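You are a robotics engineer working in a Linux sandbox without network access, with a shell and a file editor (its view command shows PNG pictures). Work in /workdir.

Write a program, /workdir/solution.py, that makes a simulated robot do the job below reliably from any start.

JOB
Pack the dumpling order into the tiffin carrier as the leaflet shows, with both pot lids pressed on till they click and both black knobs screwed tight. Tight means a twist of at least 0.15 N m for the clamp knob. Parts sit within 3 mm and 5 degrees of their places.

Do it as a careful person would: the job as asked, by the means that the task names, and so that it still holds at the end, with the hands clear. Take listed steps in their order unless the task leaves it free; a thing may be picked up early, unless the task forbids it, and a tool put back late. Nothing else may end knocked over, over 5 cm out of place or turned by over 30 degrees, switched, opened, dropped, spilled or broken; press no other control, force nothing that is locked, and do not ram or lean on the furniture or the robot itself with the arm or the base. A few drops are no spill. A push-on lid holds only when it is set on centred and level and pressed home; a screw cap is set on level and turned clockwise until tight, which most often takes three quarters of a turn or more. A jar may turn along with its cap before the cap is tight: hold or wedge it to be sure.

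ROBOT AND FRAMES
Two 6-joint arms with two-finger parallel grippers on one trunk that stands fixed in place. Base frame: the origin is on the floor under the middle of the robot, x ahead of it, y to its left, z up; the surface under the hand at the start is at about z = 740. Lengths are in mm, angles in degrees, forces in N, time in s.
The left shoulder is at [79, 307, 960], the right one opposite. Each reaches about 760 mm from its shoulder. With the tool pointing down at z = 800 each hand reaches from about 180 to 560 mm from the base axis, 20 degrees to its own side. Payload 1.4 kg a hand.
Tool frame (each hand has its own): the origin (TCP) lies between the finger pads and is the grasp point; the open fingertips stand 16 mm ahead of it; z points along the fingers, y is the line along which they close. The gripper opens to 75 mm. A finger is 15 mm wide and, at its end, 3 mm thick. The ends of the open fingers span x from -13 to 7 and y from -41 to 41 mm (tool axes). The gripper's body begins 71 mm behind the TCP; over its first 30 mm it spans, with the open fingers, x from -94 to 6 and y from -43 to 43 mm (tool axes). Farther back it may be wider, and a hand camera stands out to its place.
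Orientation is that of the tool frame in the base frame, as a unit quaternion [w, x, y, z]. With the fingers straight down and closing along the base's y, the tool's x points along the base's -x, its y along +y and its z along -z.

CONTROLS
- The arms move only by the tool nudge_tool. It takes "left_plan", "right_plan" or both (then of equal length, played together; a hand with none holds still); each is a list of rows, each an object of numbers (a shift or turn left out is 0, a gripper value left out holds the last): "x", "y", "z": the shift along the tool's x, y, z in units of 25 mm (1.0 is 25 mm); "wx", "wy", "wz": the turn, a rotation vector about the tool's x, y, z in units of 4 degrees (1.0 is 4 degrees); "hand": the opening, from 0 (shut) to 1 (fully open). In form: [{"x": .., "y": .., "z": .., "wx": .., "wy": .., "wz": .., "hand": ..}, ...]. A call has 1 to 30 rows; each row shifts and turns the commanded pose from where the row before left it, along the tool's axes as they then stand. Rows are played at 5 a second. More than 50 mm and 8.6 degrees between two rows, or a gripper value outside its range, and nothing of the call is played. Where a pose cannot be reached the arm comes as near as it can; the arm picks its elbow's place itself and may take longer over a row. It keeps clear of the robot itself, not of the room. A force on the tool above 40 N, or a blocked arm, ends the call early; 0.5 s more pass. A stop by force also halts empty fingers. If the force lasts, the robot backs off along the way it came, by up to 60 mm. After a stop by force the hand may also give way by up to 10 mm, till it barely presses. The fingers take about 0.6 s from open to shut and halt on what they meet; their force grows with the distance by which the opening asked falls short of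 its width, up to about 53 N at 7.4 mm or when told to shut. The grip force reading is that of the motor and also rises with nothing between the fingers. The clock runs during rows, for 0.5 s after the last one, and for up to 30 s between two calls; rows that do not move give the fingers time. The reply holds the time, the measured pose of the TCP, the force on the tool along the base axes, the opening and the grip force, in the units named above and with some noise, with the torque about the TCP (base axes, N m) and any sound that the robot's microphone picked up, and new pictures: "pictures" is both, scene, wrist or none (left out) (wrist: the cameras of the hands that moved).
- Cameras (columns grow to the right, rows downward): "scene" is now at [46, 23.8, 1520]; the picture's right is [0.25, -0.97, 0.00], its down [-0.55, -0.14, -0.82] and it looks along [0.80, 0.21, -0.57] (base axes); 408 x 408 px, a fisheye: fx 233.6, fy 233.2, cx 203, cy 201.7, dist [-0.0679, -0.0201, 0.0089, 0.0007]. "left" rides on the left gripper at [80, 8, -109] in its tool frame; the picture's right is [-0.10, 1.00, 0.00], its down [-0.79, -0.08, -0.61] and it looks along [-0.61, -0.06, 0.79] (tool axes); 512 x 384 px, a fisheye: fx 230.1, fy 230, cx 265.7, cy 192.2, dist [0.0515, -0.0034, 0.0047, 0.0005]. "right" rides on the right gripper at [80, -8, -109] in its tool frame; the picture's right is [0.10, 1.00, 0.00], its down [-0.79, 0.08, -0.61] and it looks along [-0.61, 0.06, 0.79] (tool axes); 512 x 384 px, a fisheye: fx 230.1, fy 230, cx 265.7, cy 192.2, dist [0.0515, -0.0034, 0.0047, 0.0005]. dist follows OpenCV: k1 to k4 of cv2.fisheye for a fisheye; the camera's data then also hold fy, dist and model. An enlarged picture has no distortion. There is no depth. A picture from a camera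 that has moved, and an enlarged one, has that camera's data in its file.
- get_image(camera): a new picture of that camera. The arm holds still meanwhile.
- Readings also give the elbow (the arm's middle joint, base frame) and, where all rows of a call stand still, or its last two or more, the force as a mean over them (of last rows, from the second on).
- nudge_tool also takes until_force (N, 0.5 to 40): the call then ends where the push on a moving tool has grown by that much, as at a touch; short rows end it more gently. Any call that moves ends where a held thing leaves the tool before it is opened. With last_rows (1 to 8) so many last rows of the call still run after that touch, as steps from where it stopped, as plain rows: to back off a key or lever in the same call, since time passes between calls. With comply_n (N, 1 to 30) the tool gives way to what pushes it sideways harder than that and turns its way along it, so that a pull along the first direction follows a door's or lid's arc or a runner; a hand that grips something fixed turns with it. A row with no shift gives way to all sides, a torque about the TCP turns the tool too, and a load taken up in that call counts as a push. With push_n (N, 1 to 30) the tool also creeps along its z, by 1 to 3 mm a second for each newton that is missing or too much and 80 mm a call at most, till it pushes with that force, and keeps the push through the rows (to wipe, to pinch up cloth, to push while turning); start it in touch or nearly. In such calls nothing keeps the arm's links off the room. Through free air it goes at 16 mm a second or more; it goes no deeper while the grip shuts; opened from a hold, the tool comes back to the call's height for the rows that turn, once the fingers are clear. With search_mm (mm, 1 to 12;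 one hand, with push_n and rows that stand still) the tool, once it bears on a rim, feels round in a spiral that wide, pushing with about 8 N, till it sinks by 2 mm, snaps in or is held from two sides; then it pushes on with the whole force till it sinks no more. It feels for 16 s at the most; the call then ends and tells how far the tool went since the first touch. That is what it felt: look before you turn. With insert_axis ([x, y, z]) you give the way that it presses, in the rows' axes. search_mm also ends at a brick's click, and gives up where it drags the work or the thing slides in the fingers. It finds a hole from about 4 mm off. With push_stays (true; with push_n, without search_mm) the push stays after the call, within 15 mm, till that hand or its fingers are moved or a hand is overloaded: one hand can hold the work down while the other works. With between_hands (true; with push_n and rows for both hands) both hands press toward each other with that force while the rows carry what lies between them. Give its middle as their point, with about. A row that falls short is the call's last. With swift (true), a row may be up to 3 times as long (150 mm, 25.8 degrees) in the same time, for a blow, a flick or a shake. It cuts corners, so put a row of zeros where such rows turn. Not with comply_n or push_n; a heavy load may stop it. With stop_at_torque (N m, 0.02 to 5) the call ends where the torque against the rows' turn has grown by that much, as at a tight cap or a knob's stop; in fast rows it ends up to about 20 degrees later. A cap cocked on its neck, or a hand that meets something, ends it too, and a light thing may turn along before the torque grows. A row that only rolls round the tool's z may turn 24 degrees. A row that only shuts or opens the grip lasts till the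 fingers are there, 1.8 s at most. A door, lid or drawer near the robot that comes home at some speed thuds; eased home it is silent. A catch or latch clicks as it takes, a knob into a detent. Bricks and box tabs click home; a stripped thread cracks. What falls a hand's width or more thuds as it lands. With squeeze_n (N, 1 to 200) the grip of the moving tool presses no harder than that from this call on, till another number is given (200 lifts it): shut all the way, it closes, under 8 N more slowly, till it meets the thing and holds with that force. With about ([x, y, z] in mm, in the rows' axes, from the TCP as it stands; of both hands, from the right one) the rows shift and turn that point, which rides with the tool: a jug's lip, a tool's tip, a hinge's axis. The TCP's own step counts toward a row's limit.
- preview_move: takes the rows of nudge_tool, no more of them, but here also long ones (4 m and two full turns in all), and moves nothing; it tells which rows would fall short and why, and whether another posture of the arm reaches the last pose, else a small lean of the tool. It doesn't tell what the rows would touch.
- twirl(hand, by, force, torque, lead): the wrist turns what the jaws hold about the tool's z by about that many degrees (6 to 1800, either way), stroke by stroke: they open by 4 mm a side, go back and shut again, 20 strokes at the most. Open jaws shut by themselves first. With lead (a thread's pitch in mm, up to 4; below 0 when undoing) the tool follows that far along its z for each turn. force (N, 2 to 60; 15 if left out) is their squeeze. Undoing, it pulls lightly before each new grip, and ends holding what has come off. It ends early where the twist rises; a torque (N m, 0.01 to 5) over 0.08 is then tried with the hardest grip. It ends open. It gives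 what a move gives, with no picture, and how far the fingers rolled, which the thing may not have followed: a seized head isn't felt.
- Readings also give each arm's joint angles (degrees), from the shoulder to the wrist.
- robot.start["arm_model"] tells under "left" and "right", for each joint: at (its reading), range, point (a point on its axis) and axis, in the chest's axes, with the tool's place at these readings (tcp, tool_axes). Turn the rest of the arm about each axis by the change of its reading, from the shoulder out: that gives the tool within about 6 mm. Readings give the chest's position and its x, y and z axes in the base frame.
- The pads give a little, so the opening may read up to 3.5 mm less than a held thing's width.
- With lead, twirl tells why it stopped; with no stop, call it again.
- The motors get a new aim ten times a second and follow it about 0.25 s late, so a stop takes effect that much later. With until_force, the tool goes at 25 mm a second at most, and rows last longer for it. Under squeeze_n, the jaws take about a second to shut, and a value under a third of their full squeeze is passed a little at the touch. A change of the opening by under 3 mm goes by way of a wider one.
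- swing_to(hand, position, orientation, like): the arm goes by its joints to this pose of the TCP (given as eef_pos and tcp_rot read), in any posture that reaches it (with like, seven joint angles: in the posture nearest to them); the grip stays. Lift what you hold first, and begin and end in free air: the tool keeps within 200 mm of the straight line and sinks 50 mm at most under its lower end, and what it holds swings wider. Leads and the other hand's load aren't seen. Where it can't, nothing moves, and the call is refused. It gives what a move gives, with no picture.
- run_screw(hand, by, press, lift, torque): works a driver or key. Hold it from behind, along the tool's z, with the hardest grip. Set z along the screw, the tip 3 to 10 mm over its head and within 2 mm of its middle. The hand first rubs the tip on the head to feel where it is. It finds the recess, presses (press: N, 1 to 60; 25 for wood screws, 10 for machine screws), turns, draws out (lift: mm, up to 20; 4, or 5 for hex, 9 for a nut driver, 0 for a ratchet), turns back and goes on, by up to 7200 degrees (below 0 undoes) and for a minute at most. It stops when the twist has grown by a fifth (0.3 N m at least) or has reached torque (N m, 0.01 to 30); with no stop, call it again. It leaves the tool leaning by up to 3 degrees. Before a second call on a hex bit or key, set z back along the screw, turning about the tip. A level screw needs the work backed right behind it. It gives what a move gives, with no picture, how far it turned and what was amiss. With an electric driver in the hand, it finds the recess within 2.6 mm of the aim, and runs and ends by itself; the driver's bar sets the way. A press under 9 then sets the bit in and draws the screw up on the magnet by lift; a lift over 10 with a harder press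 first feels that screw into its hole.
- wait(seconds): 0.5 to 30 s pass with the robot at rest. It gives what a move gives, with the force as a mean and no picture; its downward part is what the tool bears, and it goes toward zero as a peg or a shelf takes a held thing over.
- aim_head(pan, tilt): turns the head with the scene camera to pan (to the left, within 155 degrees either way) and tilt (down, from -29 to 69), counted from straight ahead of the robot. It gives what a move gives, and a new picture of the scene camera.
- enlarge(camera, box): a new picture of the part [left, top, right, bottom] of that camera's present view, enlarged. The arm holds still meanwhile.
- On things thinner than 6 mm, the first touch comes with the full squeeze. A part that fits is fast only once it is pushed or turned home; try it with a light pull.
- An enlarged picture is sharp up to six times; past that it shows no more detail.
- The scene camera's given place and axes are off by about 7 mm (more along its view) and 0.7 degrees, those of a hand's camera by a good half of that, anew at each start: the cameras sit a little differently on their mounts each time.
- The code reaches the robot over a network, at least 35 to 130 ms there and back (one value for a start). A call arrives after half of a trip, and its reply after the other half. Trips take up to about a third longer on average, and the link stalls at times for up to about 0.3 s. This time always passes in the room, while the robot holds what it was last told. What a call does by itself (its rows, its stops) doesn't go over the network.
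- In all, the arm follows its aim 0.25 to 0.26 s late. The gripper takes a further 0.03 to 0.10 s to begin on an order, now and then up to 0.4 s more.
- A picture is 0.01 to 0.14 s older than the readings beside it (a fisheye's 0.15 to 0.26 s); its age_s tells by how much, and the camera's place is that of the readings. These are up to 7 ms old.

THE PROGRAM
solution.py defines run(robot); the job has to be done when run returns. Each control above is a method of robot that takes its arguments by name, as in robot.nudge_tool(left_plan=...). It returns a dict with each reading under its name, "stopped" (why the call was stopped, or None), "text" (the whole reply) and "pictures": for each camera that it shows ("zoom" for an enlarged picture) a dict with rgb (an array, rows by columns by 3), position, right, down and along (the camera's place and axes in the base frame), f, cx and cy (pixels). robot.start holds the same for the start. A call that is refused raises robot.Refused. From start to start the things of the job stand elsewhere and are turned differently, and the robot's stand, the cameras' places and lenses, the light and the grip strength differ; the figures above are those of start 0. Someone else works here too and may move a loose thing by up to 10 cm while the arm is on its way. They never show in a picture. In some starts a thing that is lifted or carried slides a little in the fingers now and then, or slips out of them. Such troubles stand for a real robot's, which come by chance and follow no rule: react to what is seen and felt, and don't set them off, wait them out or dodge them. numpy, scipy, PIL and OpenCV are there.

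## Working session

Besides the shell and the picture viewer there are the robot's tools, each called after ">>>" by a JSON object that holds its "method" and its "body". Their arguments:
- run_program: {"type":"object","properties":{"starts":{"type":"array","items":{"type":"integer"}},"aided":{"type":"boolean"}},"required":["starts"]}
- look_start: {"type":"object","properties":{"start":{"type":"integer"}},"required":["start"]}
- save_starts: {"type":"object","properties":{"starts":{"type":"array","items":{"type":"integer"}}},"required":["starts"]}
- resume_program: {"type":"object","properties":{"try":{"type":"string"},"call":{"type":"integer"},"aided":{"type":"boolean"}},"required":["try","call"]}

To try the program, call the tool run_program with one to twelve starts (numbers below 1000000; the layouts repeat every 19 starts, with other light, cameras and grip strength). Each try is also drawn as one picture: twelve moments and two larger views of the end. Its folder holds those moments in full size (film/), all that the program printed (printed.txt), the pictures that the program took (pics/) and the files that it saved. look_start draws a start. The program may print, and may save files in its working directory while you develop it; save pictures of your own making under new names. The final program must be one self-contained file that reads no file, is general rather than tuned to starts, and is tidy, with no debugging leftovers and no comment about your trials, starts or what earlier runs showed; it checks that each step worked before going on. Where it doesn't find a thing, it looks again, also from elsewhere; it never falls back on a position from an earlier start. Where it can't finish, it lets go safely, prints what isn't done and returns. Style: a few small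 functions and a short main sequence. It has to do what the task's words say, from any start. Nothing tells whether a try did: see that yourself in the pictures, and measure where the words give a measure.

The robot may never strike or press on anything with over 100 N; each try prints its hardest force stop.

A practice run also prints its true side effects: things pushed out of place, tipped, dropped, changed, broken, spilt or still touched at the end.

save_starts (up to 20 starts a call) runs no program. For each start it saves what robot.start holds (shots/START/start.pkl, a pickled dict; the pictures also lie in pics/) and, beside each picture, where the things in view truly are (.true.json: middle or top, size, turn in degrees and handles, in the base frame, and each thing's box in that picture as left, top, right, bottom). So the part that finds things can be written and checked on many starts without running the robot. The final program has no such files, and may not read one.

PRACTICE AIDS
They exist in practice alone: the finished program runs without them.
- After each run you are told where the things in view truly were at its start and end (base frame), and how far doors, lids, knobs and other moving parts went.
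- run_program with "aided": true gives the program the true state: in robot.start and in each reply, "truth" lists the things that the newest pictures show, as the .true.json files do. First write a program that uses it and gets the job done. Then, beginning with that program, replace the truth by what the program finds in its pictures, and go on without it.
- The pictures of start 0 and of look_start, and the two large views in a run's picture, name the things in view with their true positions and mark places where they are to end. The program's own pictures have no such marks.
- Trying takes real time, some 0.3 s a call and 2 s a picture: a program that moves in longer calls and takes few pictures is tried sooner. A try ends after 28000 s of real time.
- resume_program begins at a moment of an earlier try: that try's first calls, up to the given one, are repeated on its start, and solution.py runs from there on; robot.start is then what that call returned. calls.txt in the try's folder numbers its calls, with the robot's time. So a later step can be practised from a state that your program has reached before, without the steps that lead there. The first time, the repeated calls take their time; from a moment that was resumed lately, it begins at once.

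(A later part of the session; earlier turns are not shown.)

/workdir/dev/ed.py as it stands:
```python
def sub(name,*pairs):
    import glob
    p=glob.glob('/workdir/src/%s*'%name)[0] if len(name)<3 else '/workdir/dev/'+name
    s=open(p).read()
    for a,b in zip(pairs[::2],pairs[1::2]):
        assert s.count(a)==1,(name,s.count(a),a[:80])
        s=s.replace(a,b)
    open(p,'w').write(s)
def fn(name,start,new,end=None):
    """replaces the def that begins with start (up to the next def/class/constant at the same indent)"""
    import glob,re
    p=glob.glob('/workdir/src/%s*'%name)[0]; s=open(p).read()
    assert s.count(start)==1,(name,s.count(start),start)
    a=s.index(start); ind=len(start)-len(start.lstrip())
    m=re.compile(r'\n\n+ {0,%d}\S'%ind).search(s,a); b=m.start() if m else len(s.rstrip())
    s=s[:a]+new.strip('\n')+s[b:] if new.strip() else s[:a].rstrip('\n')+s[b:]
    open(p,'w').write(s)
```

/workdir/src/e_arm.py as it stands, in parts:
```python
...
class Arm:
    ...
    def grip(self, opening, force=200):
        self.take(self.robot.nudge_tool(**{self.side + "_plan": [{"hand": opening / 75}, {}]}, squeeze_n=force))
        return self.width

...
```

```bash
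cd /workdir/dev; python3 - <<'E'
from ed import *
fn('h','def shut_on','''
def shut_on(arm, thing):
    """Shuts the fingers: on a parcel only part way, unless they have met nothing by then."""
    force, soft = GRIPS.get(thing.kind, TIN_GRIP)[0], thing.kind == "parcel"
    if soft and arm.width > SOFT_OPENING + 6:
        arm.grip(SOFT_OPENING, force)
    if not soft or arm.squeeze < 1:
        arm.grip(0, force)
''')
E
export OMP_NUM_THREADS=1 OPENBLAS_NUM_THREADS=1; nproc; (timeout 500 python3 mock.py 0.02 3 17 > /tmp/mock.out 2>&1 &) ; cat ../src/b_shapes.py ../src/c_vision.py
```

```text
1
# ---------------------------------------------------------------- the shapes of the parts

# How an edge shows: its inner side has a hue (centre, half width, least saturation) or a brightness.
HUES = {"red": (0, 13, .35), "sauce": (20, 11, .4), "wood": (25, 10, .35), "yellow": (47, 11, .35),
        "leaf": (82, 22, .3), "green": (134, 20, .3), "blue": (207, 14, .3), "navy": (224, 14, .4),
        "cream": (42, 22, .1), "greenish": (110, 45, .15)}
LOOKS = list(HUES) + ["light", "dark", "any"]


def outline(length, width, radius, z, x=0.0, steps=9):
    """Points round a level rectangle with rounded corners, anticlockwise."""
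    points = []
    for k, (sx, sy) in enumerate([(1, 1), (-1, 1), (-1, -1), (1, -1)]):
        a = np.radians(90 * k + np.linspace(0, 90, steps))
        points.append(np.c_[x + sx * (length / 2 - radius) + radius * np.cos(a),
                            sy * (width / 2 - radius) + radius * np.sin(a), np.full(steps, z)])
    return np.vstack(points)


def circle(diameter, z, x=0.0):
    a = np.radians(np.arange(0, 360, 10))
    return np.c_[x + diameter / 2 * np.cos(a), diameter / 2 * np.sin(a), np.full(len(a), z)]


def turned(*profile, x=0.0):
    return np.vstack([circle(diameter, z, x) for diameter, z in profile])


def box(xs, ys, zs):
    return np.array(list(itertools.product(xs, ys, zs)), float)


class Shape:
    """Convex blocks (for hiding and clearance) and sampled edges (for matching with pictures)."""

    def __init__(self, period=180):
        self.period = period            # turn after which it looks the same; 0 for a round thing
        self.blocks, self.corners = [], np.zeros((0, 3))
        self.edges = np.zeros((0, 15))  # point, tangent, two normals, tube radius, is a ring, look

    def _edge(self, a, b, n1, n2, radius, ring, look):
        count = max(1, round(norm(b - a) / 2.5))
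        rest = np.r_[unit(b - a), n1, n2, radius, ring, LOOKS.index(look)]
        return [np.r_[a + (b - a) * (k + .5) / count, rest] for k in range(count)]

    def block(self, points):
        planes = np.unique(ConvexHull(points).equations.round(4), axis=0)
        middle = (points.min(0) + points.max(0)) / 2
        self.blocks.append((points, planes, middle, norm(points - middle, axis=1).max()))
        self.corners = np.vstack([self.corners, points])
        self.size = norm(self.corners, axis=1).max()
        self.big = self.size > 50
        return self

    @functools.lru_cache(None)
    def cloud(self, spacing):
        """Points all over the blocks' faces."""
        points = []
        for block, *_ in self.blocks:
            for corners in block[ConvexHull(block).simplices]:
                n = int(norm(corners - np.roll(corners, 1, 0), axis=1).max() / spacing) + 1
                points.append(np.array([(i, j, n - i - j) for i in range(n + 1) for j in range(n + 1 - i)]) @ corners / n)
        points = np.vstack([self.corners] + points)
        return points[np.unique((points / spacing).round(), axis=0, return_index=True)[1]]

    def contour(self, points, look, where=lambda point: True):
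        """The silhouette of the points' convex hull, from wherever it is seen."""
        hull, rows = ConvexHull(points), []
        for face, neighbours in enumerate(hull.neighbors):
            for k, other in enumerate(neighbours):
                n1, n2 = hull.equations[face, :3], hull.equations[other, :3]
                if other > face and n1 @ n2 < .9999:
                    rows += self._edge(*points[np.delete(hull.simplices[face], k)], n1, n2, 0, 0, look)
        self.edges = np.vstack([self.edges] + [row for row in rows if where(row)])
        return self

    def body(self, points, look):
        return self.block(points).contour(points, look)

    def ring(self, points, look, side=1, radius=0.0):
        """A level loop seen from above; what has the look lies inside it (side 1) or outside (-1)."""
        rows = []
        for a, b in zip(points, np.roll(points, -1, 0)):
            rows += self._edge(a, b, UP, side * np.cross(unit(b - a), UP), radius, 1, look)
        self.edges = np.vstack([self.edges] + rows)
        return self


ROD, ROD_TOP = 96.0, 151.0              # from the middle to a rod or an eye; a rod's height
PLATE, TIN_HEIGHT, TIN_FLOOR, EYE_TOP, RIDGE, STRAP, BAR = 7.0, 36.0, 4.0, 27.6, 14.0, 5.0, 36.0
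LID_SEAT, THREAD_TOP, KNOB_SEAT = 20.0, 138.5, 134.0     # a lid over its tin's foot; a knob loose and tight
BAYS, RINGS = (-50.0, 50.0, 0.0), (-55.0, 55.0)


def with_eyes(shape, diameter, low, high, rim=2.5, hole=6.8, look="light"):
    for x in (-ROD, ROD):
        shape.block(turned((diameter, low), (diameter, high), x=x)[::3]).ring(circle(hole, high, x), look, -1)
        shape.contour(turned((diameter, high - rim), (diameter, high), x=x), look, where=lambda p: abs(p[0]) > 91)
    return shape


def tin_shape(colour):
    shape = Shape().block(box((-80, 80), (-37, 37), (0, TIN_FLOOR)))
    outer, inner = outline(170, 84, 16, 0, steps=3), outline(165, 79, 13.5, 0, steps=3)
    for k in range(len(outer)):
        foot = np.vstack([outer[[k - 1, k]], inner[[k - 1, k]]])
        shape.block(np.vstack([foot, foot + TIN_HEIGHT * UP]))
    shape.contour(np.vstack([outline(167.3, 81.1, 15, z) for z in (0, 34.6)]), colour, where=lambda p: p[2] < 30)
    rim = outline(167.7, 81.6, 14.8, 34.6)
    shape.ring(rim, colour, 1, -1.4).ring(rim, "dark", 1, 1.4)
    return with_eyes(shape, 18.6, EYE_TOP - 3, EYE_TOP)


def frame_shape():
    shape = Shape().block(np.vstack([outline(212, 80.5, 31, z, steps=4) for z in (0, PLATE)]))
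    shape.ring(outline(212, 80.5, 31, 4), "light")
    for x in (-ROD, ROD):
        rod = turned((5.8, PLATE), (5.8, ROD_TOP - 2.5), (4, ROD_TOP - .3), x=x)
        shape.block(rod[::3]).contour(rod, "any")
    return shape


def cover_shape():
    shape = Shape().block(np.vstack([outline(170, 84, 16, z, steps=3) for z in (0, 2.5)]))
    shape.block(box((-75, 75), (-11.5, 11.5), (2.5, RIDGE))).ring(outline(166.3, 80.4, 14.6, 2.7), "light")
    shape.contour(np.vstack([outline(170.5, 85, 16.5, z) for z in (.5, 3)]), "dark")
    return with_eyes(shape, 18.3, 0, 2.5)


def handle_shape():
    shape = Shape().block(box((-88, 88), (-8.8, 8.8), (0, STRAP))).block(box((-51, 51), (-2.5, 2.5), (STRAP, 38.3)))
    shape.contour(box((-86, 86), (-8.8, 8.8), (STRAP - .3, STRAP)), "any", where=lambda p: abs(p[0]) < 85)
    shape.body(turned((14.4, -34), (14.4, 34))[:, ::-1] + (0, 0, BAR), "wood")
    return with_eyes(shape, 21.1, 0, STRAP, rim=.3, hole=8.8, look="any")


def parcel_shape(width=27.7):
    """A parcel, squeezed to this width."""
    layers = [(64, 22, 3, 0), (67.4, 27, 3, 4), (67, 27.7, 3, 8), (62, 26.5, 3, 12), (51, 20.6, 3, 14.5)]
    coarse, fine = (np.vstack([outline(*layer, steps=steps) for layer in layers]) * (1, width / 27.7, 1) for steps in (2, 3))
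    return Shape().block(coarse).contour(fine, "greenish")


def round_shape(look, *profile, sunk=0.0):
    """A turned part; sunk lowers its block's top below a ring that is seen there."""
    points = turned(*profile)
    shape = Shape(0).contour(points, look)
    return shape.block(np.minimum(points, (99, 99, profile[-1][1] - sunk))[::3])


SHAPES = {
    "frame": frame_shape(), "blue tin": tin_shape("blue"), "yellow tin": tin_shape("yellow"),
    "red tin": tin_shape("red"), "cover": cover_shape(), "handle": handle_shape(), "parcel": parcel_shape(),
    "pot": round_shape("any", (33.3, 0), (38.2, 9), (38.2, 22), sunk=1).ring(circle(33.8, 21.6), "sauce"),
    "dish": round_shape("navy", (25.5, 0), (35, 10), (35, 20), sunk=2.5).ring(circle(30.2, 18.2), "red"),
    "lid": round_shape("greenish", (44.7, 0), (45, 9), (44, 10)),
    "knob": round_shape("dark", (18.7, 0), (25.7, 6), (25.7, 14)),
}


@functools.lru_cache(None)
def hand_shape(width):
    """The gripper in its tool frame, opened to this width."""
    shape = Shape().block(box((-94, 6), (-43, 43), (-101, -71))).block(box((-76, -12), (-32, 32), (-195, -101)))
    tip, knee, root = box((-7, 7), (0, 3), [16]), box((-22, 8), (0, 7), [-12]), box((-70, 8), (0, 26), [-71])
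    for side, piece in itertools.product((-1, 1), (np.vstack([tip, knee]), np.vstack([knee, root]))):
        shape.block((piece + (0, width / 2, 0)) * (1, side, 1))
    return shape


CAMERA_SHAPE = Shape().block(box((62, 98), (-25, 25), (-130, -94))).block(box((-12, 62), (-17, 17), (-132, -102)))
FOREARM_SHAPE, WRIST_SHAPE = (Shape().block(box(xs, (-32, 32), zs))
                              for xs, zs in (((-30, 275), (20, 92)), ((-30, 104), (-35, 45))))


def fingertips_shape(width):
    """The outline of the two fingertips as their camera sees it."""
    tip = np.vstack([box((-2.7, 7.9), (-1, 1.6), [11.6]), box((-20.6, 8), [-.7], [-8]), box((-8, 8), [5.1], [-8])])
    shape = Shape().block(box((-40, 40), (-40, 40), (0, 1)))
    for side in (-1, 1):
        shape.contour((tip + (0, width / 2, 0)) * (1, side, 1), "dark", where=lambda p: p[2] > -7)
    return shape


class Thing:
    """A part, hand or camera, with its pose relative to what carries it (None: the room)."""
    margin = 0.7                        # how far round it edges count as hidden

    def __init__(self, kind, T, parent=None):
        self.kind, self.shape, self.parent, self.local = kind, SHAPES.get(kind), None, T
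        self.attach(parent)

    @property
    def T(self):
        return self.parent.T @ self.local if self.parent else self.local

    @T.setter
    def T(self, T):
        T = inv(self.parent.T) @ T if self.parent else T
        self.local = pose(T[:3, 3], rot(rotvec(T)))

    @property
    def at(self):
        return self.T[:3, 3]

    def attach(self, parent):
        T = self.T
        self.parent = parent
        self.T = T

    @contextlib.contextmanager
    def supposed(self, T):
        """Has it at T for the time being."""
        local, self.T = self.local, T
        try:
            yield
        finally:
            self.local = local

    def rides_on(self, other):
        return self is other or bool(self.parent and self.parent.rides_on(other))

    def may_hide(self, other, eye):
        sights = np.array([self.at, other.at]) - eye
        ranges = norm(sights, axis=1)
        sizes = np.array([self.shape.size, other.shape.size]) / ranges
        return sizes.max() >= 1 or np.arccos(min(sights[0] @ sights[1] / ranges.prod(), 1)) < np.arcsin(sizes).sum()

    def hides(self, points, eye, margin=-0.8):
        """Which of the points it hides from the eye."""
        back = inv(self.T)
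        points, eye = apply(back, points), apply(back, eye)
        rays, hidden = eye - points, np.zeros(len(points), bool)
        for _, planes, middle, radius in self.shape.blocks:
            t = np.clip(((middle - points) * rays).sum(1) / (rays * rays).sum(1), 0, 1)
            near = np.flatnonzero(norm(points + t[:, None] * rays - middle, axis=1) < radius + margin + 1)
            if len(near):
                out = points[near] @ planes[:, :3].T + planes[:, 3] - margin
                rate = rays[near] @ planes[:, :3].T + 1e-12
                enter = np.where(rate < 0, -out / rate, 0).max(1)
                hidden[near] |= enter < np.where(rate > 0, -out / rate, 1).min(1)
        return hidden

    def distance(self, points):
        """About how far each point lies outside it."""
        points = apply(inv(self.T), points)
        return np.min([(points @ planes[:, :3].T + planes[:, 3]).max(1) for _, planes, _, _ in self.shape.blocks], 0)


# ---------------------------------------------------------------- matching shapes with pictures

SWELL = 0.3     # how much bigger or smaller than its shape a thing may look, all round


def camera_pose(picture):
    return pose(picture["position"], Rotation.from_matrix(
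        np.c_[picture["right"], picture["down"], picture["along"]]).as_matrix())


def has_hue(hsv, look):
    """0 to 1: how well colours agree with a hue of HUES."""
    centre, width, saturation = HUES[look]
    return np.clip(1.5 - abs(wrap(hsv[..., 0] - centre)) / width, 0, 1) * np.clip(
        (hsv[..., 1] / saturation - .7) / .6, 0, 1)


class View:
    """A picture, white-balanced and scaled to its grey, and the camera that took it."""

    def __init__(self, picture, camera):
        self.camera, self.dist = camera, picture.get("dist")
        self.f = np.array([picture["f"], picture.get("fy", picture["f"])])
        self.centre = np.array([picture["cx"], picture["cy"]])
        rgb = cv2.GaussianBlur(picture["rgb"].astype(np.float32), (0, 0), .7)
        some = rgb[::4, ::4].reshape(-1, 3)
        greys = some[(np.ptp(some, axis=1) < .2 * some.max(1)) & (some.max(1) > 70)]
        self.grey = np.float32(np.median(greys, 0) if len(greys) > 200 else 120)
        self.rgb = rgb / self.grey
        self.size = np.array(rgb.shape[1::-1])

    def pixels(self, points):
        x, y, z = np.moveaxis(apply(inv(self.camera.T), points), -1, 0)
        scale = 1 / np.maximum(z, 1e-3)
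        if self.dist is not None:
            r = np.hypot(x, y) + 1e-9
            t = np.arctan2(r, z)
            scale = t * np.polyval([*self.dist[::-1], 1], t * t) / r
        return np.stack([x * scale, y * scale], -1) * self.f + self.centre

    def shows(self, points, border=4):
        uv = self.pixels(points)
        ahead = unit(apply(inv(self.camera.T), points))[..., 2] > .5
        return ahead & (uv > border).all(-1) & (uv < self.size - border).all(-1)

    def colours(self, uv):
        uv = uv.astype(np.float32)
        return cv2.remap(self.rgb, uv[..., 0], uv[..., 1], cv2.INTER_LINEAR, borderMode=cv2.BORDER_REPLICATE)

    def edges(self, thing, others):
        """The thing's visible edge samples: points and outward normals (in its own frame), and looks."""
        e, eye = thing.shape.edges, apply(inv(thing.T), self.camera.at)
        sight = unit(eye - e[:, :3])
        facing1, facing2 = (sight * e[:, 6:9]).sum(1), (sight * e[:, 9:12]).sum(1)
        keep = np.where(e[:, 13] > 0, facing1 > .15, facing1 * facing2 < 0)
        e, sight = e[keep], sight[keep]
        normals = unit(np.cross(e[:, 3:6], sight))
        normals *= np.sign((normals * (e[:, 9:12] + e[:, 6:9] * (1 - e[:, 13:14]))).sum(1))[:, None]
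        points = e[:, :3] + e[:, 12:13] * normals
        world = apply(thing.T, points)
        keep = self.shows(world)
        for other in others:
            if keep.any() and other.may_hide(thing, self.camera.at):
                keep[keep] = ~other.hides(world[keep], self.camera.at, -1.2 if other is thing else other.margin)
        return points[keep], normals[keep], e[keep, 14].astype(int)

    def match(self, points, normals, looks, reach):
        """Seeks each edge within reach (mm) along its normal: its offset in mm, its clarity, and px per mm."""
        uv = self.pixels(points)
        along = np.cross(normals, unit(points - self.camera.at))
        tangent, step = unit(self.pixels(points + along) - uv), self.pixels(points + normals) - uv
        across = tangent[:, ::-1] * (1, -1)
        scale = (step * across).sum(1)
        across, scale = across * np.sign(scale)[:, None], abs(scale)
        reach = np.clip(reach * scale, 1.5, 60)
        half = int(reach.max()) + 4
        offsets = np.arange(-half, half + 1.0)
        line = uv[:, None] + offsets[None, :, None] * across[:, None]
        rgb = sum(self.colours(line + k * tangent[:, None]) for k in (-1.2, 0, 1.2)) / 3
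        fall = (rgb[:, 1:-3] - rgb[:, 3:-1]) / (.25 + 1.25 * rgb[:, 2:-2].max(-1, keepdims=True))
        score, hsv = norm(fall, axis=-1) / 1.73, cv2.cvtColor(rgb, cv2.COLOR_RGB2HSV)
        for index in np.unique(looks):
            rows, look = looks == index, LOOKS[index]
            if look in HUES:
                hue = has_hue(hsv[rows], look)
                score[rows] *= 2 * np.clip(hue[:, :-4] - hue[:, 4:], 0, .5)
            elif look != "any":
                brighter = hsv[rows, 1:-3, 2] > hsv[rows, 3:-1, 2]
                score[rows] *= brighter == (look == "light")
        offsets = offsets[2:-2]
        peaks = (score[:, 1:-1] >= score[:, :-2]) & (score[:, 1:-1] > score[:, 2:])
        near = np.exp(-(offsets[1:-1] / reach[:, None]) ** 2) * (abs(offsets[1:-1]) <= reach[:, None])
        rated = np.sqrt(np.minimum(score[:, 1:-1], .25)) * peaks * near
        rows, best = np.arange(len(uv)), rated.argmax(1) + 1
        a, b, c = score[rows, best - 1], score[rows, best], score[rows, best + 1]
        offset = offsets[best] + np.clip((a - c) / np.minimum(2 * (a - 2 * b + c), -1e-9), -.5, .5)
        return offset / scale, np.clip(b / .03 - .7, 0, 1) * (rated.max(1) > 0), scale


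def compare(edges, nodes, reach):
    """A row for each edge sample: its offset, clarity and noise, and how each node's motion would move it."""
    rows = {}
    for view, thing, points, normals, looks in edges:
        points, normals = apply(thing.T, points), normals @ thing.T[:3, :3].T
        offset, clarity, scale = view.match(points, normals, looks, reach)
        slopes = np.zeros((len(points), len(nodes), 6))
        for k, node in enumerate(nodes):
            if sign := thing.rides_on(node) - view.camera.rides_on(node):
                axes = sign * node.T[:3, :3]
                slopes[:, k] = np.c_[normals @ axes, np.radians(np.cross(points - node.at, normals)) @ axes]
        rows.setdefault(thing, []).append(
            np.c_[offset, clarity, np.hypot(.35 / scale, .2), slopes.reshape(len(points), -1)])
    return {thing: np.vstack(parts) for thing, parts in rows.items()}


def fit(views, things, others, free, reach=6.0):
    """Moves the free things, hands and cameras till the things' edges agree with the views.

    free maps each to how far it may be off along and about its own x, y and z. others may hide edges.
    Returns for each thing the share of its visible edges that were found, and their number.
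    """
    nodes = list(free)
    prior = np.concatenate([1 / np.maximum(free[node], 1e-3) ** 2 for node in nodes] or [[]])
    moved, drift = np.zeros(len(prior)), np.inf
    for _ in range(14):
        if drift > 2:
            edges = [(view, thing, *view.edges(thing, others)) for view in views for thing in things
                     if view.shows(apply(thing.T, thing.shape.corners[::7]), -30).any()]
            edges, drift = [entry for entry in edges if len(entry[2]) > 2], 0
        rows = compare(edges, nodes, reach)
        if not rows or not nodes:
            break
        table = np.vstack(list(rows.values()))
        offset, clarity, noise = table[:, :3].T
        J = np.c_[table[:, 3:], block_diag(*(np.ones((len(r), 1)) for r in rows.values()))]
        stiffness = np.diag(np.r_[prior, [SWELL ** -2] * len(rows)])
        pull, step = np.r_[prior * moved, [0] * len(rows)], np.zeros(J.shape[1])
        for spread in reach * np.array([.7, .5, .35, .25, .2]):
            weight = .2 * clarity / noise ** 2 / (1 + ((offset - J @ step) / np.hypot(noise, spread)) ** 2) ** 2
            step = np.linalg.solve(J.T * weight @ J + stiffness, J.T @ (weight * offset) - pull)
        step = step[:len(prior)]
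        for node, (shift, turn) in zip(nodes, step.reshape(-1, 2, 3)):
            node.local = node.local @ pose(shift, rot(turn))
        travel = np.percentile(abs(table[:, 3:] @ step), 95)
        moved, drift = moved + step, drift + travel
        if travel < .15 * reach:
            if reach <= 1.2:
                break
            reach = max(reach * .45, 1.2)
    found = {thing: (r[:, 1] * (abs(r[:, 0]) < 2 * r[:, 2] + .2)) for thing, r in rows.items()}
    return {thing: (found[thing].mean(), len(found[thing])) if thing in found else (0, 0) for thing in things}


def agreement(shares):
    """The share of all edges that were found; each thing counts by the root of its number of edges."""
    share, seen = np.array(list(shares.values()) or [(0, 0)]).T
    return share @ np.sqrt(seen) / max(np.sqrt(seen).sum(), 1)
```

```bash
cd /workdir; cat src/d_survey.py src/g_plan.py
```

```text
# ---------------------------------------------------------------- finding things on the table

# For each kind: how many there are; the look, length and width of the patch it makes, and the heights that this spans.
KIT = {"blue tin": (1, "blue", 166, 80, (0, 34)), "yellow tin": (1, "yellow", 166, 80, (0, 34)),
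       "red tin": (1, "red", 166, 80, (0, 34)), "cover": (1, "cream", 166, 80, (3, 3)),
       "parcel": (6, "leaf", 67, 27, (3, 13)), "pot": (2, "sauce", 33, 33, (21, 21)),
       "dish": (1, "dish", 33, 33, (5, 20)), "lid": (2, "green", 45, 45, (1, 9)),
       "handle": (1, "wood", 68, 17, (36, 36)), "frame": (1, "plain", 200, 70, (4, 4)),
       "knob": (2, "dark", 25, 25, (4, 13))}
CELL, CORNER, CELLS = 2.0, np.array([220.0, -640.0]), (370, 710)     # the grid of the top view


def level(shift, turn):
    """The freedom (see fit) of a thing that lies flat."""
    return np.array([shift, shift, 0, 0, 0, turn])


def patch(length, width, yaw, smear, size):
    """A template: a rounded rectangle, turned by yaw and drawn out along x as a height is in the top view."""
    rim = outline(length, width, width / 2 if length == width else width / 4, 0) @ rot(0, 0, yaw).T
    cells = np.vstack([rim + (s * smear / 2, 0, 0) for s in (-1, 1)])[:, 1::-1] / CELL + size // 2
    return cv2.fillConvexPoly(np.zeros((size, size), np.float32), cv2.convexHull(cells.round().astype(np.int32)), 1)


def strongest_line(image):
    """The nearly level line across the image where it rises most, as its row at each column."""
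    rise = np.clip(ndimage.gaussian_filter1d(image, 1.5, axis=0, order=1), 0, .03)
    columns = np.arange(image.shape[1])
    lines = np.arange(20, len(image) - 20)[:, None, None] + np.outer(np.linspace(-.05, .05, 21), columns - columns.mean())
    totals = rise[lines.round().astype(int), columns].sum(-1)
    return lines[np.unravel_index(totals.argmax(), totals.shape)]


def mosaic(views, points):
    """The colours at the points, each from the view that has it farthest inside, all at one exposure."""
    rgb, depth = np.zeros(points.shape, np.float32), np.zeros(points.shape[:2])
    for view in views:
        uv = view.pixels(points)
        colours, inside = view.colours(uv) * view.grey, np.minimum(uv, view.size - uv).min(-1) * view.shows(points, 0)
        both = (inside > 2) & (depth > 2)
        if both.sum() > 200:
            colours *= np.median((rgb[both] + 1) / (colours[both] + 1), 0)
        rgb[inside > depth], depth = colours[inside > depth], np.maximum(inside, depth)
    return rgb, depth > 0


def lighting(value, bare):
    """The smooth brightness of the bare table."""
    u, v = np.indices(CELLS) / 400
    terms = np.dstack([u ** i * v ** j for i in range(3) for j in range(5 - i)])
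    A, b = terms[bare][::9], np.log(value[bare][::9] + .01)
    smooth = np.median(b)
    for spread in (.25, .15, .1, .06, .05, .05):
        weight = 1 / (1 + ((b - smooth) / spread) ** 2) ** 2
        factors = np.linalg.solve(A.T * weight @ A + np.eye(A.shape[1]) * .003, A.T @ (weight * b))
        smooth = A @ factors
    return np.exp(np.clip(terms @ factors, -.6, .6))


def cells_of(points):
    """The grid's cells under the points, as an index."""
    cells = np.clip(((points[..., :2] - CORNER) / CELL).round().astype(int), 0, np.subtract(CELLS, 1))
    return cells[..., 0], cells[..., 1]


def distance_from(things, eye=np.array([0, 0, 1e7])):
    """For each cell, how far it is from those that the things hide from the eye."""
    mask = np.zeros(CELLS, np.uint8)
    mask[0, 0] = 1
    for thing in things:
        for points, *_ in thing.shape.blocks:
            rays = apply(thing.T, points) - eye
            cells = np.c_[cells_of(eye + rays * (TABLE - eye[2]) / rays[:, 2:])[::-1]]
            cv2.fillConvexPoly(mask, cv2.convexHull(cells.astype(np.int32)), 1)
    return CELL * cv2.distanceTransform(1 - mask, cv2.DIST_L2, 5)


class TopView:
    """One camera's views laid out on the table's plane, in units of the table's own grey."""

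    def __init__(self, views, bounds=None):
        self.views, self.eye = views, views[0].camera.at
        self.xy = np.moveaxis(np.indices(CELLS), 0, -1) * CELL + CORNER
        rgb, seen = mosaic(views, np.dstack([self.xy, np.full(CELLS, TABLE)]))
        middle = seen & (self.xy[..., 0] > 450) & (self.xy[..., 0] < 720) & (abs(self.xy[..., 1]) < 450)
        self.hsv = cv2.cvtColor(rgb / np.median(rgb[middle if middle.sum() > 999 else seen], 0), cv2.COLOR_RGB2HSV)
        self.bounds = front, wall = bounds or (
            CORNER[0] + CELL * strongest_line(-self.hsv[:150, 150:450, 1]).max() + 10,
            CORNER[1] + CELL * (500 + strongest_line(self.hsv[120:280, 500:, 2].T).min()))
        self.table = (self.xy[..., 0] > front - 5) & (self.xy[..., 1] < wall + 5) & seen
        self.hsv[..., 2] /= lighting(self.hsv[..., 2], self.table & (self.evidence("plain") > .9)
                                     & (self.hsv[..., 1] < .1) & (self.xy[..., 0] < front + 480))

    def evidence(self, look):
        _, saturation, value = np.moveaxis(self.hsv, -1, 0)
        if look == "dish":
            return np.maximum(self.evidence("navy"), self.evidence("red") * .7)
        if look == "dark":
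            return np.clip((.75 - value) / .15, 0, 1) * (saturation < .25)
        if look == "cream":
            return has_hue(self.hsv, look) * (value > .85) * (saturation < .3)
        if look == "plain":
            return np.clip((.12 - ndimage.morphological_gradient(ndimage.gaussian_filter(value, .7), 3)) / .06, 0, 1)
        return has_hue(self.hsv, look)

    def candidates(self, kind, z, taken):
        """Poses, best first, at which a thing of this kind may stand at height z."""
        count, look, length, width, (low, high) = KIT[kind]
        scale = (self.eye[2] - TABLE) / (self.eye[2] - z - (low + high) / 2)
        evidence = np.float32(self.evidence(look) * (self.table & ~taken))
        yaws, size = np.arange(0, 180 if length > width else 1, 5), int((length * scale + 80) / CELL) | 1
        scores, around = [], np.maximum(evidence, self.hsv[..., 2] > 1.4)
        for yaw in yaws:
            inner, outer = (patch(length * scale + rim, width * scale + rim, yaw, .8 * (high - low), size)
                            for rim in (0, 16))
            scores.append(cv2.filter2D(evidence, -1, inner / inner.sum())
                          - .6 * cv2.filter2D(around, -1, (outer - inner) / (outer - inner).sum()))
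        best, yaw = np.max(scores, 0), yaws[np.argmax(scores, 0)]
        for _ in range(count + 5):
            cell = np.unravel_index(best.argmax(), CELLS)
            if best[cell] < .2:
                return
            yield flat(*(self.eye[:2] + (self.xy[cell] - self.eye[:2]) / scale), z, yaw[cell])
            best[norm(self.xy - self.xy[cell], axis=-1) < .45 * (width + length / 2)] = 0

    def find(self, kind, count, known, z=TABLE, among=False):
        """Up to count more things of this kind, beside (or among) the known ones, each checked against its edges."""
        rated, taken = [], [thing for thing in known if thing.kind == kind and thing.at[2] > z - 9 or not among]
        for T in self.candidates(kind, z, distance_from(taken, self.eye) == 0) if count else ():
            thing = Thing(kind, T)
            freedom = level(10, 10 * bool(thing.shape.period))
            share, seen = fit(self.views, [thing], known + [thing], {thing: freedom}, 10)[thing]
            for _ in range(2 * (.2 < share < .7)):
                share, seen = fit(self.views, [thing], known + [thing], {thing: freedom}, 14)[thing]
            if share > .45 and seen > 12 and all(norm(thing.at - t.at) > 20 for _, t in rated):
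                rated.append((share, thing))
            if sum(share > .7 for share, _ in rated) >= count:
                break
        return [thing for _, thing in sorted(rated, key=lambda pair: -pair[0])[:count]]

    def strangers(self, known):
        """The height of the wall and of whatever else is on the table, each as high as its patch allows."""
        odd = (abs(self.hsv[..., 2] - .95) > .33) | (self.hsv[..., 1] > .3) | (self.evidence("cream") > .9)
        odd = ndimage.binary_opening(odd & self.table & (distance_from(known, self.eye) > 10), np.ones((3, 3)))
        labels, _ = ndimage.label(ndimage.binary_fill_holes(ndimage.binary_closing(odd, np.ones((9, 9)))))
        heights = np.where(self.xy[..., 1] > self.bounds[1], 1700, TABLE)
        for k, (rows, _) in enumerate(ndimage.find_objects(labels)):
            if (labels == k + 1).sum() > 100:
                heights[labels == k + 1] = TABLE + min(1.3 * CELL * (rows.stop - rows.start), 400)
        return heights


# ---------------------------------------------------------------- grasps, and ways to carry things

# pick: the tool on the thing as it lies; hold: the same once the closing fingers have drawn it in line.
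Grasp = collections.namedtuple("Grasp", "pick hold opening cost")
Way = collections.namedtuple("Way", "arm grasp goal cost")
NEAR, WIDE = 2.0, 10.0      # clearance where the hand has looked, and on its way
KNOB_OPENING, STEP = 40.0, 4    # how wide the fingers go round a knob, and the finest turn they give it
# For things gripped from above: their width, and how high the fingertips stay above their foot.
TOP_GRIPS = {"parcel": (28, 7.5), "pot": (38, 9), "dish": (35, 9), "lid": (45, 2), "knob": (26, 3.5), "cover": (23, 4.5)}


def attitude(yaw=0, pitch=0, lean=0):
    """Tool axes: pitched about the line along which the fingers close, and that line leaning."""
    return rot(0, 0, yaw) @ rot(lean, 0, 0) @ rot(0, -pitch, 0) @ DOWN


def from_above(kind, x, R):
    width, floor = TOP_GRIPS[kind]
    tips = box((-7, 7), (-width / 2 - 3, width / 2 + 3), [5]) @ R.T
    return backed(pose((x, 0, floor - tips[:, 2].min()), R), 11)


def tin_grasps():
    """One long wall between the fingers; a leaning hand reaches farther, and tips the empty tin up as it shuts."""
    for side, flip, x, pitch, lean in itertools.product(
            (0, 180), (0, 180), (0, -20, 20, -32, 32, -55, 55), (0, -10, 10, -20, 20, -32, 32, 45), (0, 10, 20, 30, 38, 44)):
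        rim, depth = flat(0, 0, 0, side) @ pose((x, -41, TIN_HEIGHT)), min(25, 28 * np.cos(np.radians(lean)))
        hold, slant = backed(pose(R=attitude(flip, pitch)), 16 - depth), depth * np.tan(np.radians(lean))
        yield Grasp(rim @ pose(R=rot(lean, 0, 0)) @ pose((0, -slant / 2, 0)) @ hold, rim @ hold, max(18, slant + 10),
                    abs(x) / 40 + abs(pitch) / 25 + (lean / 25) ** 2)


def handle_grasps():
    """Across the bar; near its end and with the very fingertips to reach farthest."""
    for yaw, (x, ahead), pitch, lean in itertools.product(
            (0, 180), ((0, 4), (-15, 4), (15, 4), (-24, 7), (24, 7)), (0, -15, 15, -30, 30), range(-72, 73, 8)):
        hold = backed(pose((x, 0, BAR), attitude(yaw, pitch, lean)), ahead)
        yield Grasp(hold, hold, 28, abs(x) / 20 + (ahead - 4) / 3 + abs(pitch) / 25 + (lean / 45) ** 2)


def long_grasps(kind, offsets):
    """Across a parcel or the cover's ridge; fingers that come askew turn it as they shut."""
    manners = [(askew, 0, 11) for askew in (0, -20, 20, -35, 35, -45, 45)] + [(0, lean, 5) for lean in (0, -7, 7)]
    for yaw, x, pitch, (askew, lean, spare) in itertools.product(
            (0, 180), offsets, (0, -10, 10, -20, 20, -30, 30, 38, 45), manners):
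        hold, a = from_above(kind, x, attitude(yaw, pitch)), np.radians(abs(askew))
        pick = flat(x, 0, 0, askew) @ flat(-x, 0, 0) @ from_above(kind, x, attitude(yaw, pitch, lean))
        yield Grasp(pick, hold, (TOP_GRIPS[kind][0] + 18 * np.sin(a)) / np.cos(a) + spare,
                    abs(x) / (112 if kind == "cover" else 14) + (pitch / 25) ** 2 + max(pitch, 0) / 50
                    + abs(askew) / 15 + abs(lean) / 4 + (11 - spare) / 4)


def round_grasps(kind):
    for yaw, pitch in itertools.product(range(0, 360, 15), (0, -10, 10, -20, 20, 30, 38, 44, 49)):
        hold = from_above(kind, 0, attitude(yaw, pitch))
        yield Grasp(hold, hold, TOP_GRIPS[kind][0] + 12, abs(pitch) / 15)


@functools.lru_cache(None)
def grasps(kind):
    """All grasps of a kind of thing, as one Grasp of arrays."""
    family = (tin_grasps() if "tin" in kind else handle_grasps() if kind == "handle"
              else long_grasps(kind, (0, -14, 14)) if kind == "parcel"
              else long_grasps(kind, (0, -25, 25, -55, 55)) if kind == "cover" else round_grasps(kind))
    return Grasp(*map(np.array, zip(*family)))


def clearance(world, arm, q, width, ignore, load=None):
    """For each set of joint angles, how far the arm and its load (points in the tool frame) keep from everything."""
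    forearm, wrist, tool = arm.model(q)
    hand = np.vstack([hand_shape(round(width)).cloud(7), CAMERA_SHAPE.cloud(9)])
    parts = [(forearm, FOREARM_SHAPE.cloud(20), 12), (wrist, WRIST_SHAPE.cloud(20), 12),
             (tool, hand, .04 * norm(hand, axis=1) - .7)] + [(tool, load, 0)] * (load is not None)
    points = np.concatenate([apply(T, cloud) for T, cloud, _ in parts], 1)
    cells, z = cells_of(points), points[..., 2] + NEAR - 1
    gaps = np.maximum(z - world.ground[cells], np.minimum(z - TABLE, world.leeway[cells]))
    low = points[..., 2] < TABLE + ROD_TOP + 35
    some, least = points[low], gaps[low]
    for thing in world.things:
        corners = apply(thing.T, thing.shape.corners)
        near = ((some > corners.min(0) - 30) & (some < corners.max(0) + 30)).all(1)
        if thing is not ignore and near.any():
            least[near] = np.minimum(least[near], thing.distance(some[near]))
    gaps[low] = least
    return (gaps - np.concatenate([np.broadcast_to(play, len(cloud)) for _, cloud, play in parts])).min(1)


def way_out(world, arm, T, width, ignore, load=None, least=-2.0):
    """How far the hand must draw back from T (straight up, with a load) to be in the open; None if it can't."""
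    steps = np.arange(0, 200, 8.0)
    poses = backed(T, steps) if load is None else shifted(T, np.outer(steps, UP))
    q = arm.joints(poses)
    blocked = (arm.room(poses) < min(least, 0)) | (clearance(world, arm, q, width, ignore) < least)
    count = np.argmax(np.r_[blocked, True])
    if count > 4:
        gaps = clearance(world, arm, q[4:count], width, None if load is None else ignore, load)
        free = gaps > (WIDE + 1 if count < 20 else np.clip(gaps[-1] - 1, NEAR + 2, WIDE + 1))     # as beside the wall
        return steps[4 + free.argmax()] if free.any() else None


def load_of(thing, hold):
    return apply(inv(hold), thing.shape.cloud(9))


def strain(arm, T):
    """A cost for poses near the end of the arm's reach."""
    room = np.minimum(arm.room(T), arm.room(shifted(T, 32 * UP)))
    return np.where(room > 1, (np.maximum(16 - room, 0) / 9) ** 2, np.inf)


def likeness(poses, T):
    """1 for poses that are the same as T, falling to 0 for those that are some cm or 30 degrees from it."""
    return np.exp(-(((poses - T)[..., :3, :] * (2, 2, 2, 1 / 40)) ** 2).sum((-1, -2)))


def find_way(world, thing, goals, upright=False, tries=250):
    """The easiest arm, grasp and goal (of poses, each with a cost) for carrying the thing in one go."""
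    family, start = grasps(thing.kind), thing.T
    poses, extra = map(np.array, zip(*goals))
    tools = poses @ family.hold[:, None]
    exact = poses[0, 2, 3] > TABLE + 1 and not thing.shape.big      # a steep hand can't see well how it holds these
    usable = tilt_of(family.hold) > 180 - (1 if upright else 90 if not exact else 22 if thing.kind == "parcel" else 31)
    if thing.parent:
        usable &= abs(family.pick - family.hold).max((1, 2)) < 1e-6
    costs = np.full((len(world.arms), *tools.shape[:2]), np.inf)
    for table, arm in zip(costs, world.arms):
        first = family.cost + strain(arm, start @ family.pick) + .3 * (arm is not world.busy)
        rows = np.isfinite(first) & usable
        table[rows] = first[rows, None] + extra + strain(arm, tools[rows])
    order, picks = costs.copy(), set()      # what is like something that didn't fit is tried later
    for _ in range(tries):
        a, g, k = np.unravel_index(order.argmin(), order.shape)
        if np.isinf(order[a, g, k]):
            return None
        arm, grasp = world.arms[a], Grasp(*(column[g] for column in family))
        if (a, g) not in picks and not can_stop(world, arm, thing, start, grasp.pick, grasp):
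            order[a] += .3 * likeness(family.pick, grasp.pick)[:, None]
            order[a, g] = np.inf
        elif can_stop(world, arm, thing, poses[k], grasp.hold, grasp._replace(opening=release_width(thing))):
            return Way(arm, grasp, k, costs[a, g, k])
        else:
            like = likeness(tools, tools[g, k])
            order[a] += .3 * like / (1.001 - like) + .05 * (norm(poses[:, :3, 3] - poses[k, :3, 3], axis=1) < 1)
            order[a, g, k] = np.inf
            picks.add((a, g))


def release_width(thing):
    return TOP_GRIPS[thing.kind][0] + 5 if thing.kind in TOP_GRIPS else 24 if thing.kind == "handle" else 12


def can_stop(world, arm, thing, T, tool, grasp):
    """Whether the hand gets to and from the thing at T, both empty and with it."""
    with thing.supposed(T):
        return all(way_out(world, arm, T @ tool, grasp.opening, thing, load, NEAR)
                   for load in (None, load_of(thing, grasp.hold)))


def free_spots(world, thing, reserved=()):
    """Places on the table with room round them for the thing, those near it and within easy reach first."""
    others = [other for other in world.things if other is not thing]
    room = np.where(world.ground > TABLE, 0, distance_from(others + list(reserved)))
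    room[:int((world.bounds[0] + 10 - CORNER[0]) / CELL)] = 0
    yaws = range(0, 180, 15 if thing.shape.big else 45) if thing.shape.period else [0]
    spots = np.array([flat(0, 0, TABLE, yaw) for yaw in yaws])
    spots = shifted(spots[:, None], box(np.arange(world.bounds[0] + 25, 720, 12), np.arange(-480, 520, 12), [0])).reshape(-1, 4, 4)
    space = room[cells_of(apply(spots, thing.shape.cloud(12)))].min(1)
    x, y = spots[:, :2, 3].T
    costs = (norm(spots[:, :2, 3] - thing.at[:2], axis=1) / 150 + np.maximum(np.hypot(x - 60, abs(y) - 300) - 470, 0) / 20
             + np.maximum(32 - space, 0) / 8 + np.maximum(world.bounds[0] + 50 - x, 0) / 20)
    costs[space < 16] = np.inf
    while np.isfinite(costs.min()):
        best = spots[costs.argmin()]
        yield best
        costs[(norm(spots[:, :2, 3] - best[:2, 3], axis=1) < 30) & (spots[:, :2, 0] @ best[:2, 0] > .9)] = np.inf


def alike(thing, T):
    """The poses in which the thing looks as it does at T."""
    return [T @ flat(0, 0, 0, yaw) for yaw in range(0, 360, thing.shape.period or 15)]


def rake_strokes(thing):
    """Tool poses with the shut fingers hooked over the thing's far side, each with the way to pull and a cost.

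    A short hook comes down on the far edge; a full one clears it.
    """
    cloud = thing.shape.cloud(4) @ thing.T[:3, :3].T
    for heading, aside in itertools.product(range(-50, 51, 10), range(-60, 61, 15)):
        axes = rot(0, 0, heading)
        ahead, across, up = (cloud @ axes).T
        askew = abs(wrap(heading - yaw_of(thing.T), 90)) * bool(thing.shape.period)
        for tilt, roll, short in itertools.product((40, 46, 52, 57), (-90, 90), (0, .8)):
            if ((abs(across - aside) < 3) & (up > 8)).any():
                beyond = ahead + (1 - short) * (up - 2) * np.tan(np.radians(tilt + 8))
                tip = thing.at + axes @ (beyond[(abs(across - aside) < 9) & (up > 8)].max() + 4, aside, 4.5)
                yield (backed(pose(tip, attitude(heading, tilt) @ rot(0, 0, roll)), 16), -axes[:, 0],
                       3 * abs(aside) / thing.shape.size + askew / 20 + tilt / 20 + short)


def find_rake(world, thing):
    """The arm, its pose and its stroke for raking the thing nearer; None if there is none."""
    room = distance_from([other for other in world.things if other is not thing])
    cloud, options = apply(thing.T, thing.shape.cloud(12)), []
    for (tool, way, cost), length in itertools.product(rake_strokes(thing), (130, 100, 70)):
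        swept = cloud + np.arange(20, length + 15, 10)[:, None, None] * way
        if room[cells_of(swept)].min() > 10:
            options.append((tool, length * way, cost - length / 40))
    if options:
        tools, strokes, costs = map(np.array, zip(*options))
        costs = np.array([costs + strain(arm, tools) + strain(arm, shifted(tools, strokes)) for arm in world.arms])
        for a, k in zip(*np.unravel_index(costs.argsort(None)[:min(200, np.isfinite(costs).sum())], costs.shape)):
            arm, path = world.arms[a], shifted(tools[k], np.linspace(0, strokes[k], 8))
            if clearance(world, arm, arm.joints(path), 0, thing).min() > NEAR:
                return arm, tools[k], strokes[k]


def find_stroke(world, knob):
    """The arm and its poses on the knob, a STEP apart, for the longest easy clockwise stroke."""
    options = []
    for arm, pitch in itertools.product(world.arms, (0, 8, 15)):
        holds = shifted(np.array([from_above("knob", 0, attitude(-yaw, pitch)) for yaw in range(0, 520, STEP)]), 2.5 * UP)
        free = clearance(world, arm, arm.joints(knob.T @ holds), KNOB_OPENING, knob) > NEAR
        costs = np.where(free, strain(arm, knob.T @ holds), np.inf) + pitch / 15
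        options += [(costs[k:k + count].max() + 120 / count, arm, holds[k:k + count])
                    for k in range(0, 360 // STEP, 2) for count in (39, 31, 23, 15)]
    for cost, arm, holds in sorted(options, key=lambda option: option[0]):
        if np.isfinite(cost) and way_out(world, arm, knob.T @ holds[0], KNOB_OPENING, knob):
            return arm, holds
    raise Setback("no hand gets at the knob")


def kept_level(arm, q):
    """Joint angles much like these, along which the hand tilts no more than from the first to the last."""
    T = arm.model(q)[2]
    ups = np.einsum("nij,nj->ni", T[:, :3, :3], unit(np.linspace(T[0, 2, :3], T[-1, 2, :3], len(q))))
    return within_limits(arm.joints(shifted(T, 0, np.degrees(np.cross(ups, UP)))), 1.5)


def route(world, arm, end, width):
    """Joint angles that take the arm and its load from where it is to end, round everything."""
    held, start = arm.held, arm.target
    in_hand = inv(arm.hand.T) @ held.T if held else None
    load = load_of(held, inv(in_hand)) if held else None
    ends = np.array([start, end])
    margin = min(WIDE, clearance(world, arm, ends, width, held, load).min() - 2)

    def vias(q):
        T = arm.model(q)[2]
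        inward = unit(np.r_[np.array([60, 300 * SIDES[arm.side]]) - T[:2, 3], 0])
        shifts = [up * UP + pull * inward for up in (20, 0, 50, 90, 130, 170, 230) for pull in (0, 50, 110, 180)]
        return within_limits(arm.joints(shifted(T, np.array(shifts))))

    def leg(i, j, step):
        q = sweep(stops[i], stops[j], step)
        return kept_level(arm, np.vstack([stops[i], q]))[1:] if held else q

    @functools.lru_cache(None)
    def room(i, j):
        q = leg(i, j, 1.2)
        if held:
            path, usual = arm.model(q)[2] @ in_hand, arm.model(ends)[2] @ in_hand
            if (tilt_of(path).max() > tilt_of(usual).max() + (15 if held.kind in ("pot", "dish") else 35)
                    or path[:, 0, 3].min() < min(world.bounds[0] + 10, usual[:, 0, 3].min() - 15)):
                return -np.inf
        return clearance(world, arm, q, width, held, load).min() - 6 * (min(i, j) > 1)

    stops = np.vstack([ends, vias(start), vias(end)])
    places = np.c_[arm.model(stops)[2][:, :3, 3], stops]
    lengths, half = norm(places[:, None] - places, axis=-1), len(stops) // 2 + 1
    pairs = sorted(itertools.product(range(2, half), range(half, len(stops))),
                   key=lambda ij: lengths[0, ij[0]] + lengths[ij] + lengths[ij[1], 1])
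    for least, (i, j) in itertools.product((margin, min(margin, 4)), pairs):
        if room(0, i) > least and room(j, 1) > least and room(i, j) > least:
            legs = [leg(a, b, 3 if held else 4.5) for a, b in ((0, i), (i, j), (j, 1))]
            return np.vstack([np.vstack([q, q[-1]]) for q in legs])
    raise Setback("no free path for the %s hand" % arm.side)


# ---------------------------------------------------------------- where the carrier is packed

def plate_gap(path, thing):
    """How near the frame's plate comes to the thing on its way through these poses."""
    points = apply(inv(np.array(path)), apply(thing.T, thing.shape.cloud(12)))
    return norm(np.maximum(abs(points[..., :2]) - (75, 9.3), 0), axis=-1).min() - 31


def plan_station(world, frame):
    """A path for the frame to a place that both hands reach from above, and the things in its way."""
    options, start = [], frame.T
    yaw = yaw_of(start) + wrap(90 - yaw_of(start), 180)
    nearest = max(world.bounds[0] + 42, 370)
    for x, y, turn in itertools.product(np.arange(nearest, max(nearest, 430) + 1, 15), range(-30, 31, 15), (0, .5, .85)):
        end = flat(x, y, TABLE, yaw)
        via = flat(start[0, 3] + turn * (x - start[0, 3]), start[1, 3], TABLE, yaw) if turn else start
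        path = between(start, via, 12, 2) + between(via, end, 12, 2)
        blockers = [thing for thing in world.things if thing is not frame and not thing.parent and (
            plate_gap(path, thing) < min(14, plate_gap([start], thing) - 3)
            or plate_gap([end], thing) < (14 if thing.shape.big else 36))]
        cost = sum(6 if thing.shape.big else 1 for thing in blockers) + abs(y) / 30 + max(x - 400, 0) / 40 + turn / 5
        options.append((cost, path, blockers))
    return min(options, key=lambda option: option[0])[1:]


def rod_grasp(world, arm, frame, path):
    """How this hand holds the rod on its side all along the path, in the frame's axes."""
    poses, x = np.array([frame.T] + path[::3] + path[-1:]), ROD * SIDES[arm.side] * np.sign(frame.T[1, 0])
    options = []
    for heading, pitch in itertools.product(range(0, 61, 10), range(20, 76, 5)):
        hold = backed(pose((x, 0, 112), attitude(-np.sign(frame.T[1, 0]) * 90 - SIDES[arm.side] * heading, pitch)), 2)
        options.append((strain(arm, poses @ hold).max() + pitch / 40 + abs(heading - 25) / 40, hold))
    for cost, hold in sorted(options, key=lambda option: option[0]):
        if (np.isfinite(cost) and way_out(world, arm, frame.T @ hold, 30, frame, least=NEAR)
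                and clearance(world, arm, arm.joints(poses @ hold), 30, frame).min() > WIDE):
            return hold
    raise Setback("the %s hand can't reach its rod" % arm.side)


def seats(thing, x, z):
    """The poses, relative to its holder, in which the thing may be set down at x and z, each with a cost."""
    if thing.kind != "parcel":
        return [(T, 0) for T in alike(thing, flat(x, 0, z))]
    return [(T @ pose(R=rot(roll, pitch, 0)), (abs(roll) + abs(pitch)) / 8)
            for T in alike(thing, flat(x, 0, z, 90)) for roll in (0, -6, 6) for pitch in (0, -5, 5)]
```

>>> {"method": "run_program", "body": {"starts": [0]}}

```text
start 0: the program ran to its end; ended at 0 s after 0 calls; force stops 0; side effects: none; picture: runs/037_start0/film.png
truly, at the start (base frame, mm): carrier frame middle [628.0, -37.0, 815.0], turned -92.0 degrees; parcel tin middle [786.0, 289.0, 758.0], turned 171.0 degrees; steamed leaf parcel middle [465.0, 326.0, 748.0], turned 20.0 degrees; steamed leaf parcel middle [472.0, 259.0, 748.0], turned -16.0 degrees; steamed leaf parcel middle [460.0, 114.0, 748.0], turned 62.0 degrees; parcel tin middle [580.0, -269.0, 758.0], turned -89.0 degrees; steamed leaf parcel middle [446.0, 405.0, 748.0], turned 81.0 degrees; steamed leaf parcel middle [726.0, 143.0, 748.0], turned 178.0 degrees; steamed leaf parcel middle [452.0, -69.0, 748.0], turned -87.0 degrees; sauce tin middle [573.0, 254.0, 758.0], turned -90.0 degrees; sauce pot middle [465.0, 23.0, 751.0], turned 1.0 degrees; sauce pot middle [469.0, -182.0, 751.0], turned 17.0 degrees; chilli dish middle [435.0, -447.0, 750.0], turned 111.0 degrees; tin cover middle [783.0, -332.0, 747.0], turned -166.0 degrees; carrying handle middle [714.0, -58.0, 762.0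], turned -87.0 degrees; sauce pot lid middle [472.0, -308.0, 745.0], turned -81.0 degrees
truly, at the end (base frame, mm): carrier frame middle [628.0, -37.0, 815.0], turned -92.0 degrees; parcel tin middle [786.0, 289.0, 758.0], turned 171.0 degrees; steamed leaf parcel middle [465.0, 326.0, 748.0], turned 20.0 degrees; steamed leaf parcel middle [472.0, 259.0, 748.0], turned -16.0 degrees; steamed leaf parcel middle [460.0, 114.0, 748.0], turned 62.0 degrees; parcel tin middle [580.0, -269.0, 758.0], turned -89.0 degrees; steamed leaf parcel middle [446.0, 405.0, 748.0], turned 81.0 degrees; steamed leaf parcel middle [726.0, 143.0, 748.0], turned 178.0 degrees; steamed leaf parcel middle [452.0, -69.0, 748.0], turned -87.0 degrees; sauce tin middle [573.0, 254.0, 758.0], turned -90.0 degrees; sauce pot middle [465.0, 23.0, 751.0], turned 1.0 degrees; sauce pot middle [469.0, -182.0, 751.0], turned 17.0 degrees; chilli dish middle [435.0, -447.0, 750.0], turned 111.0 degrees; tin cover middle [783.0, -332.0, 747.0], turned -166.0 degrees; carrying handle middle [714.0, -58.0, 762.0], turned -87.0 degrees; sauce pot lid middle [472.0, -308.0, 745.0], turned -81.0 degrees
(True, False) {'OPENBLAS_NUM_THREADS': '1', 'OMP_NUM_THREADS': '1'} 2 2 1
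```

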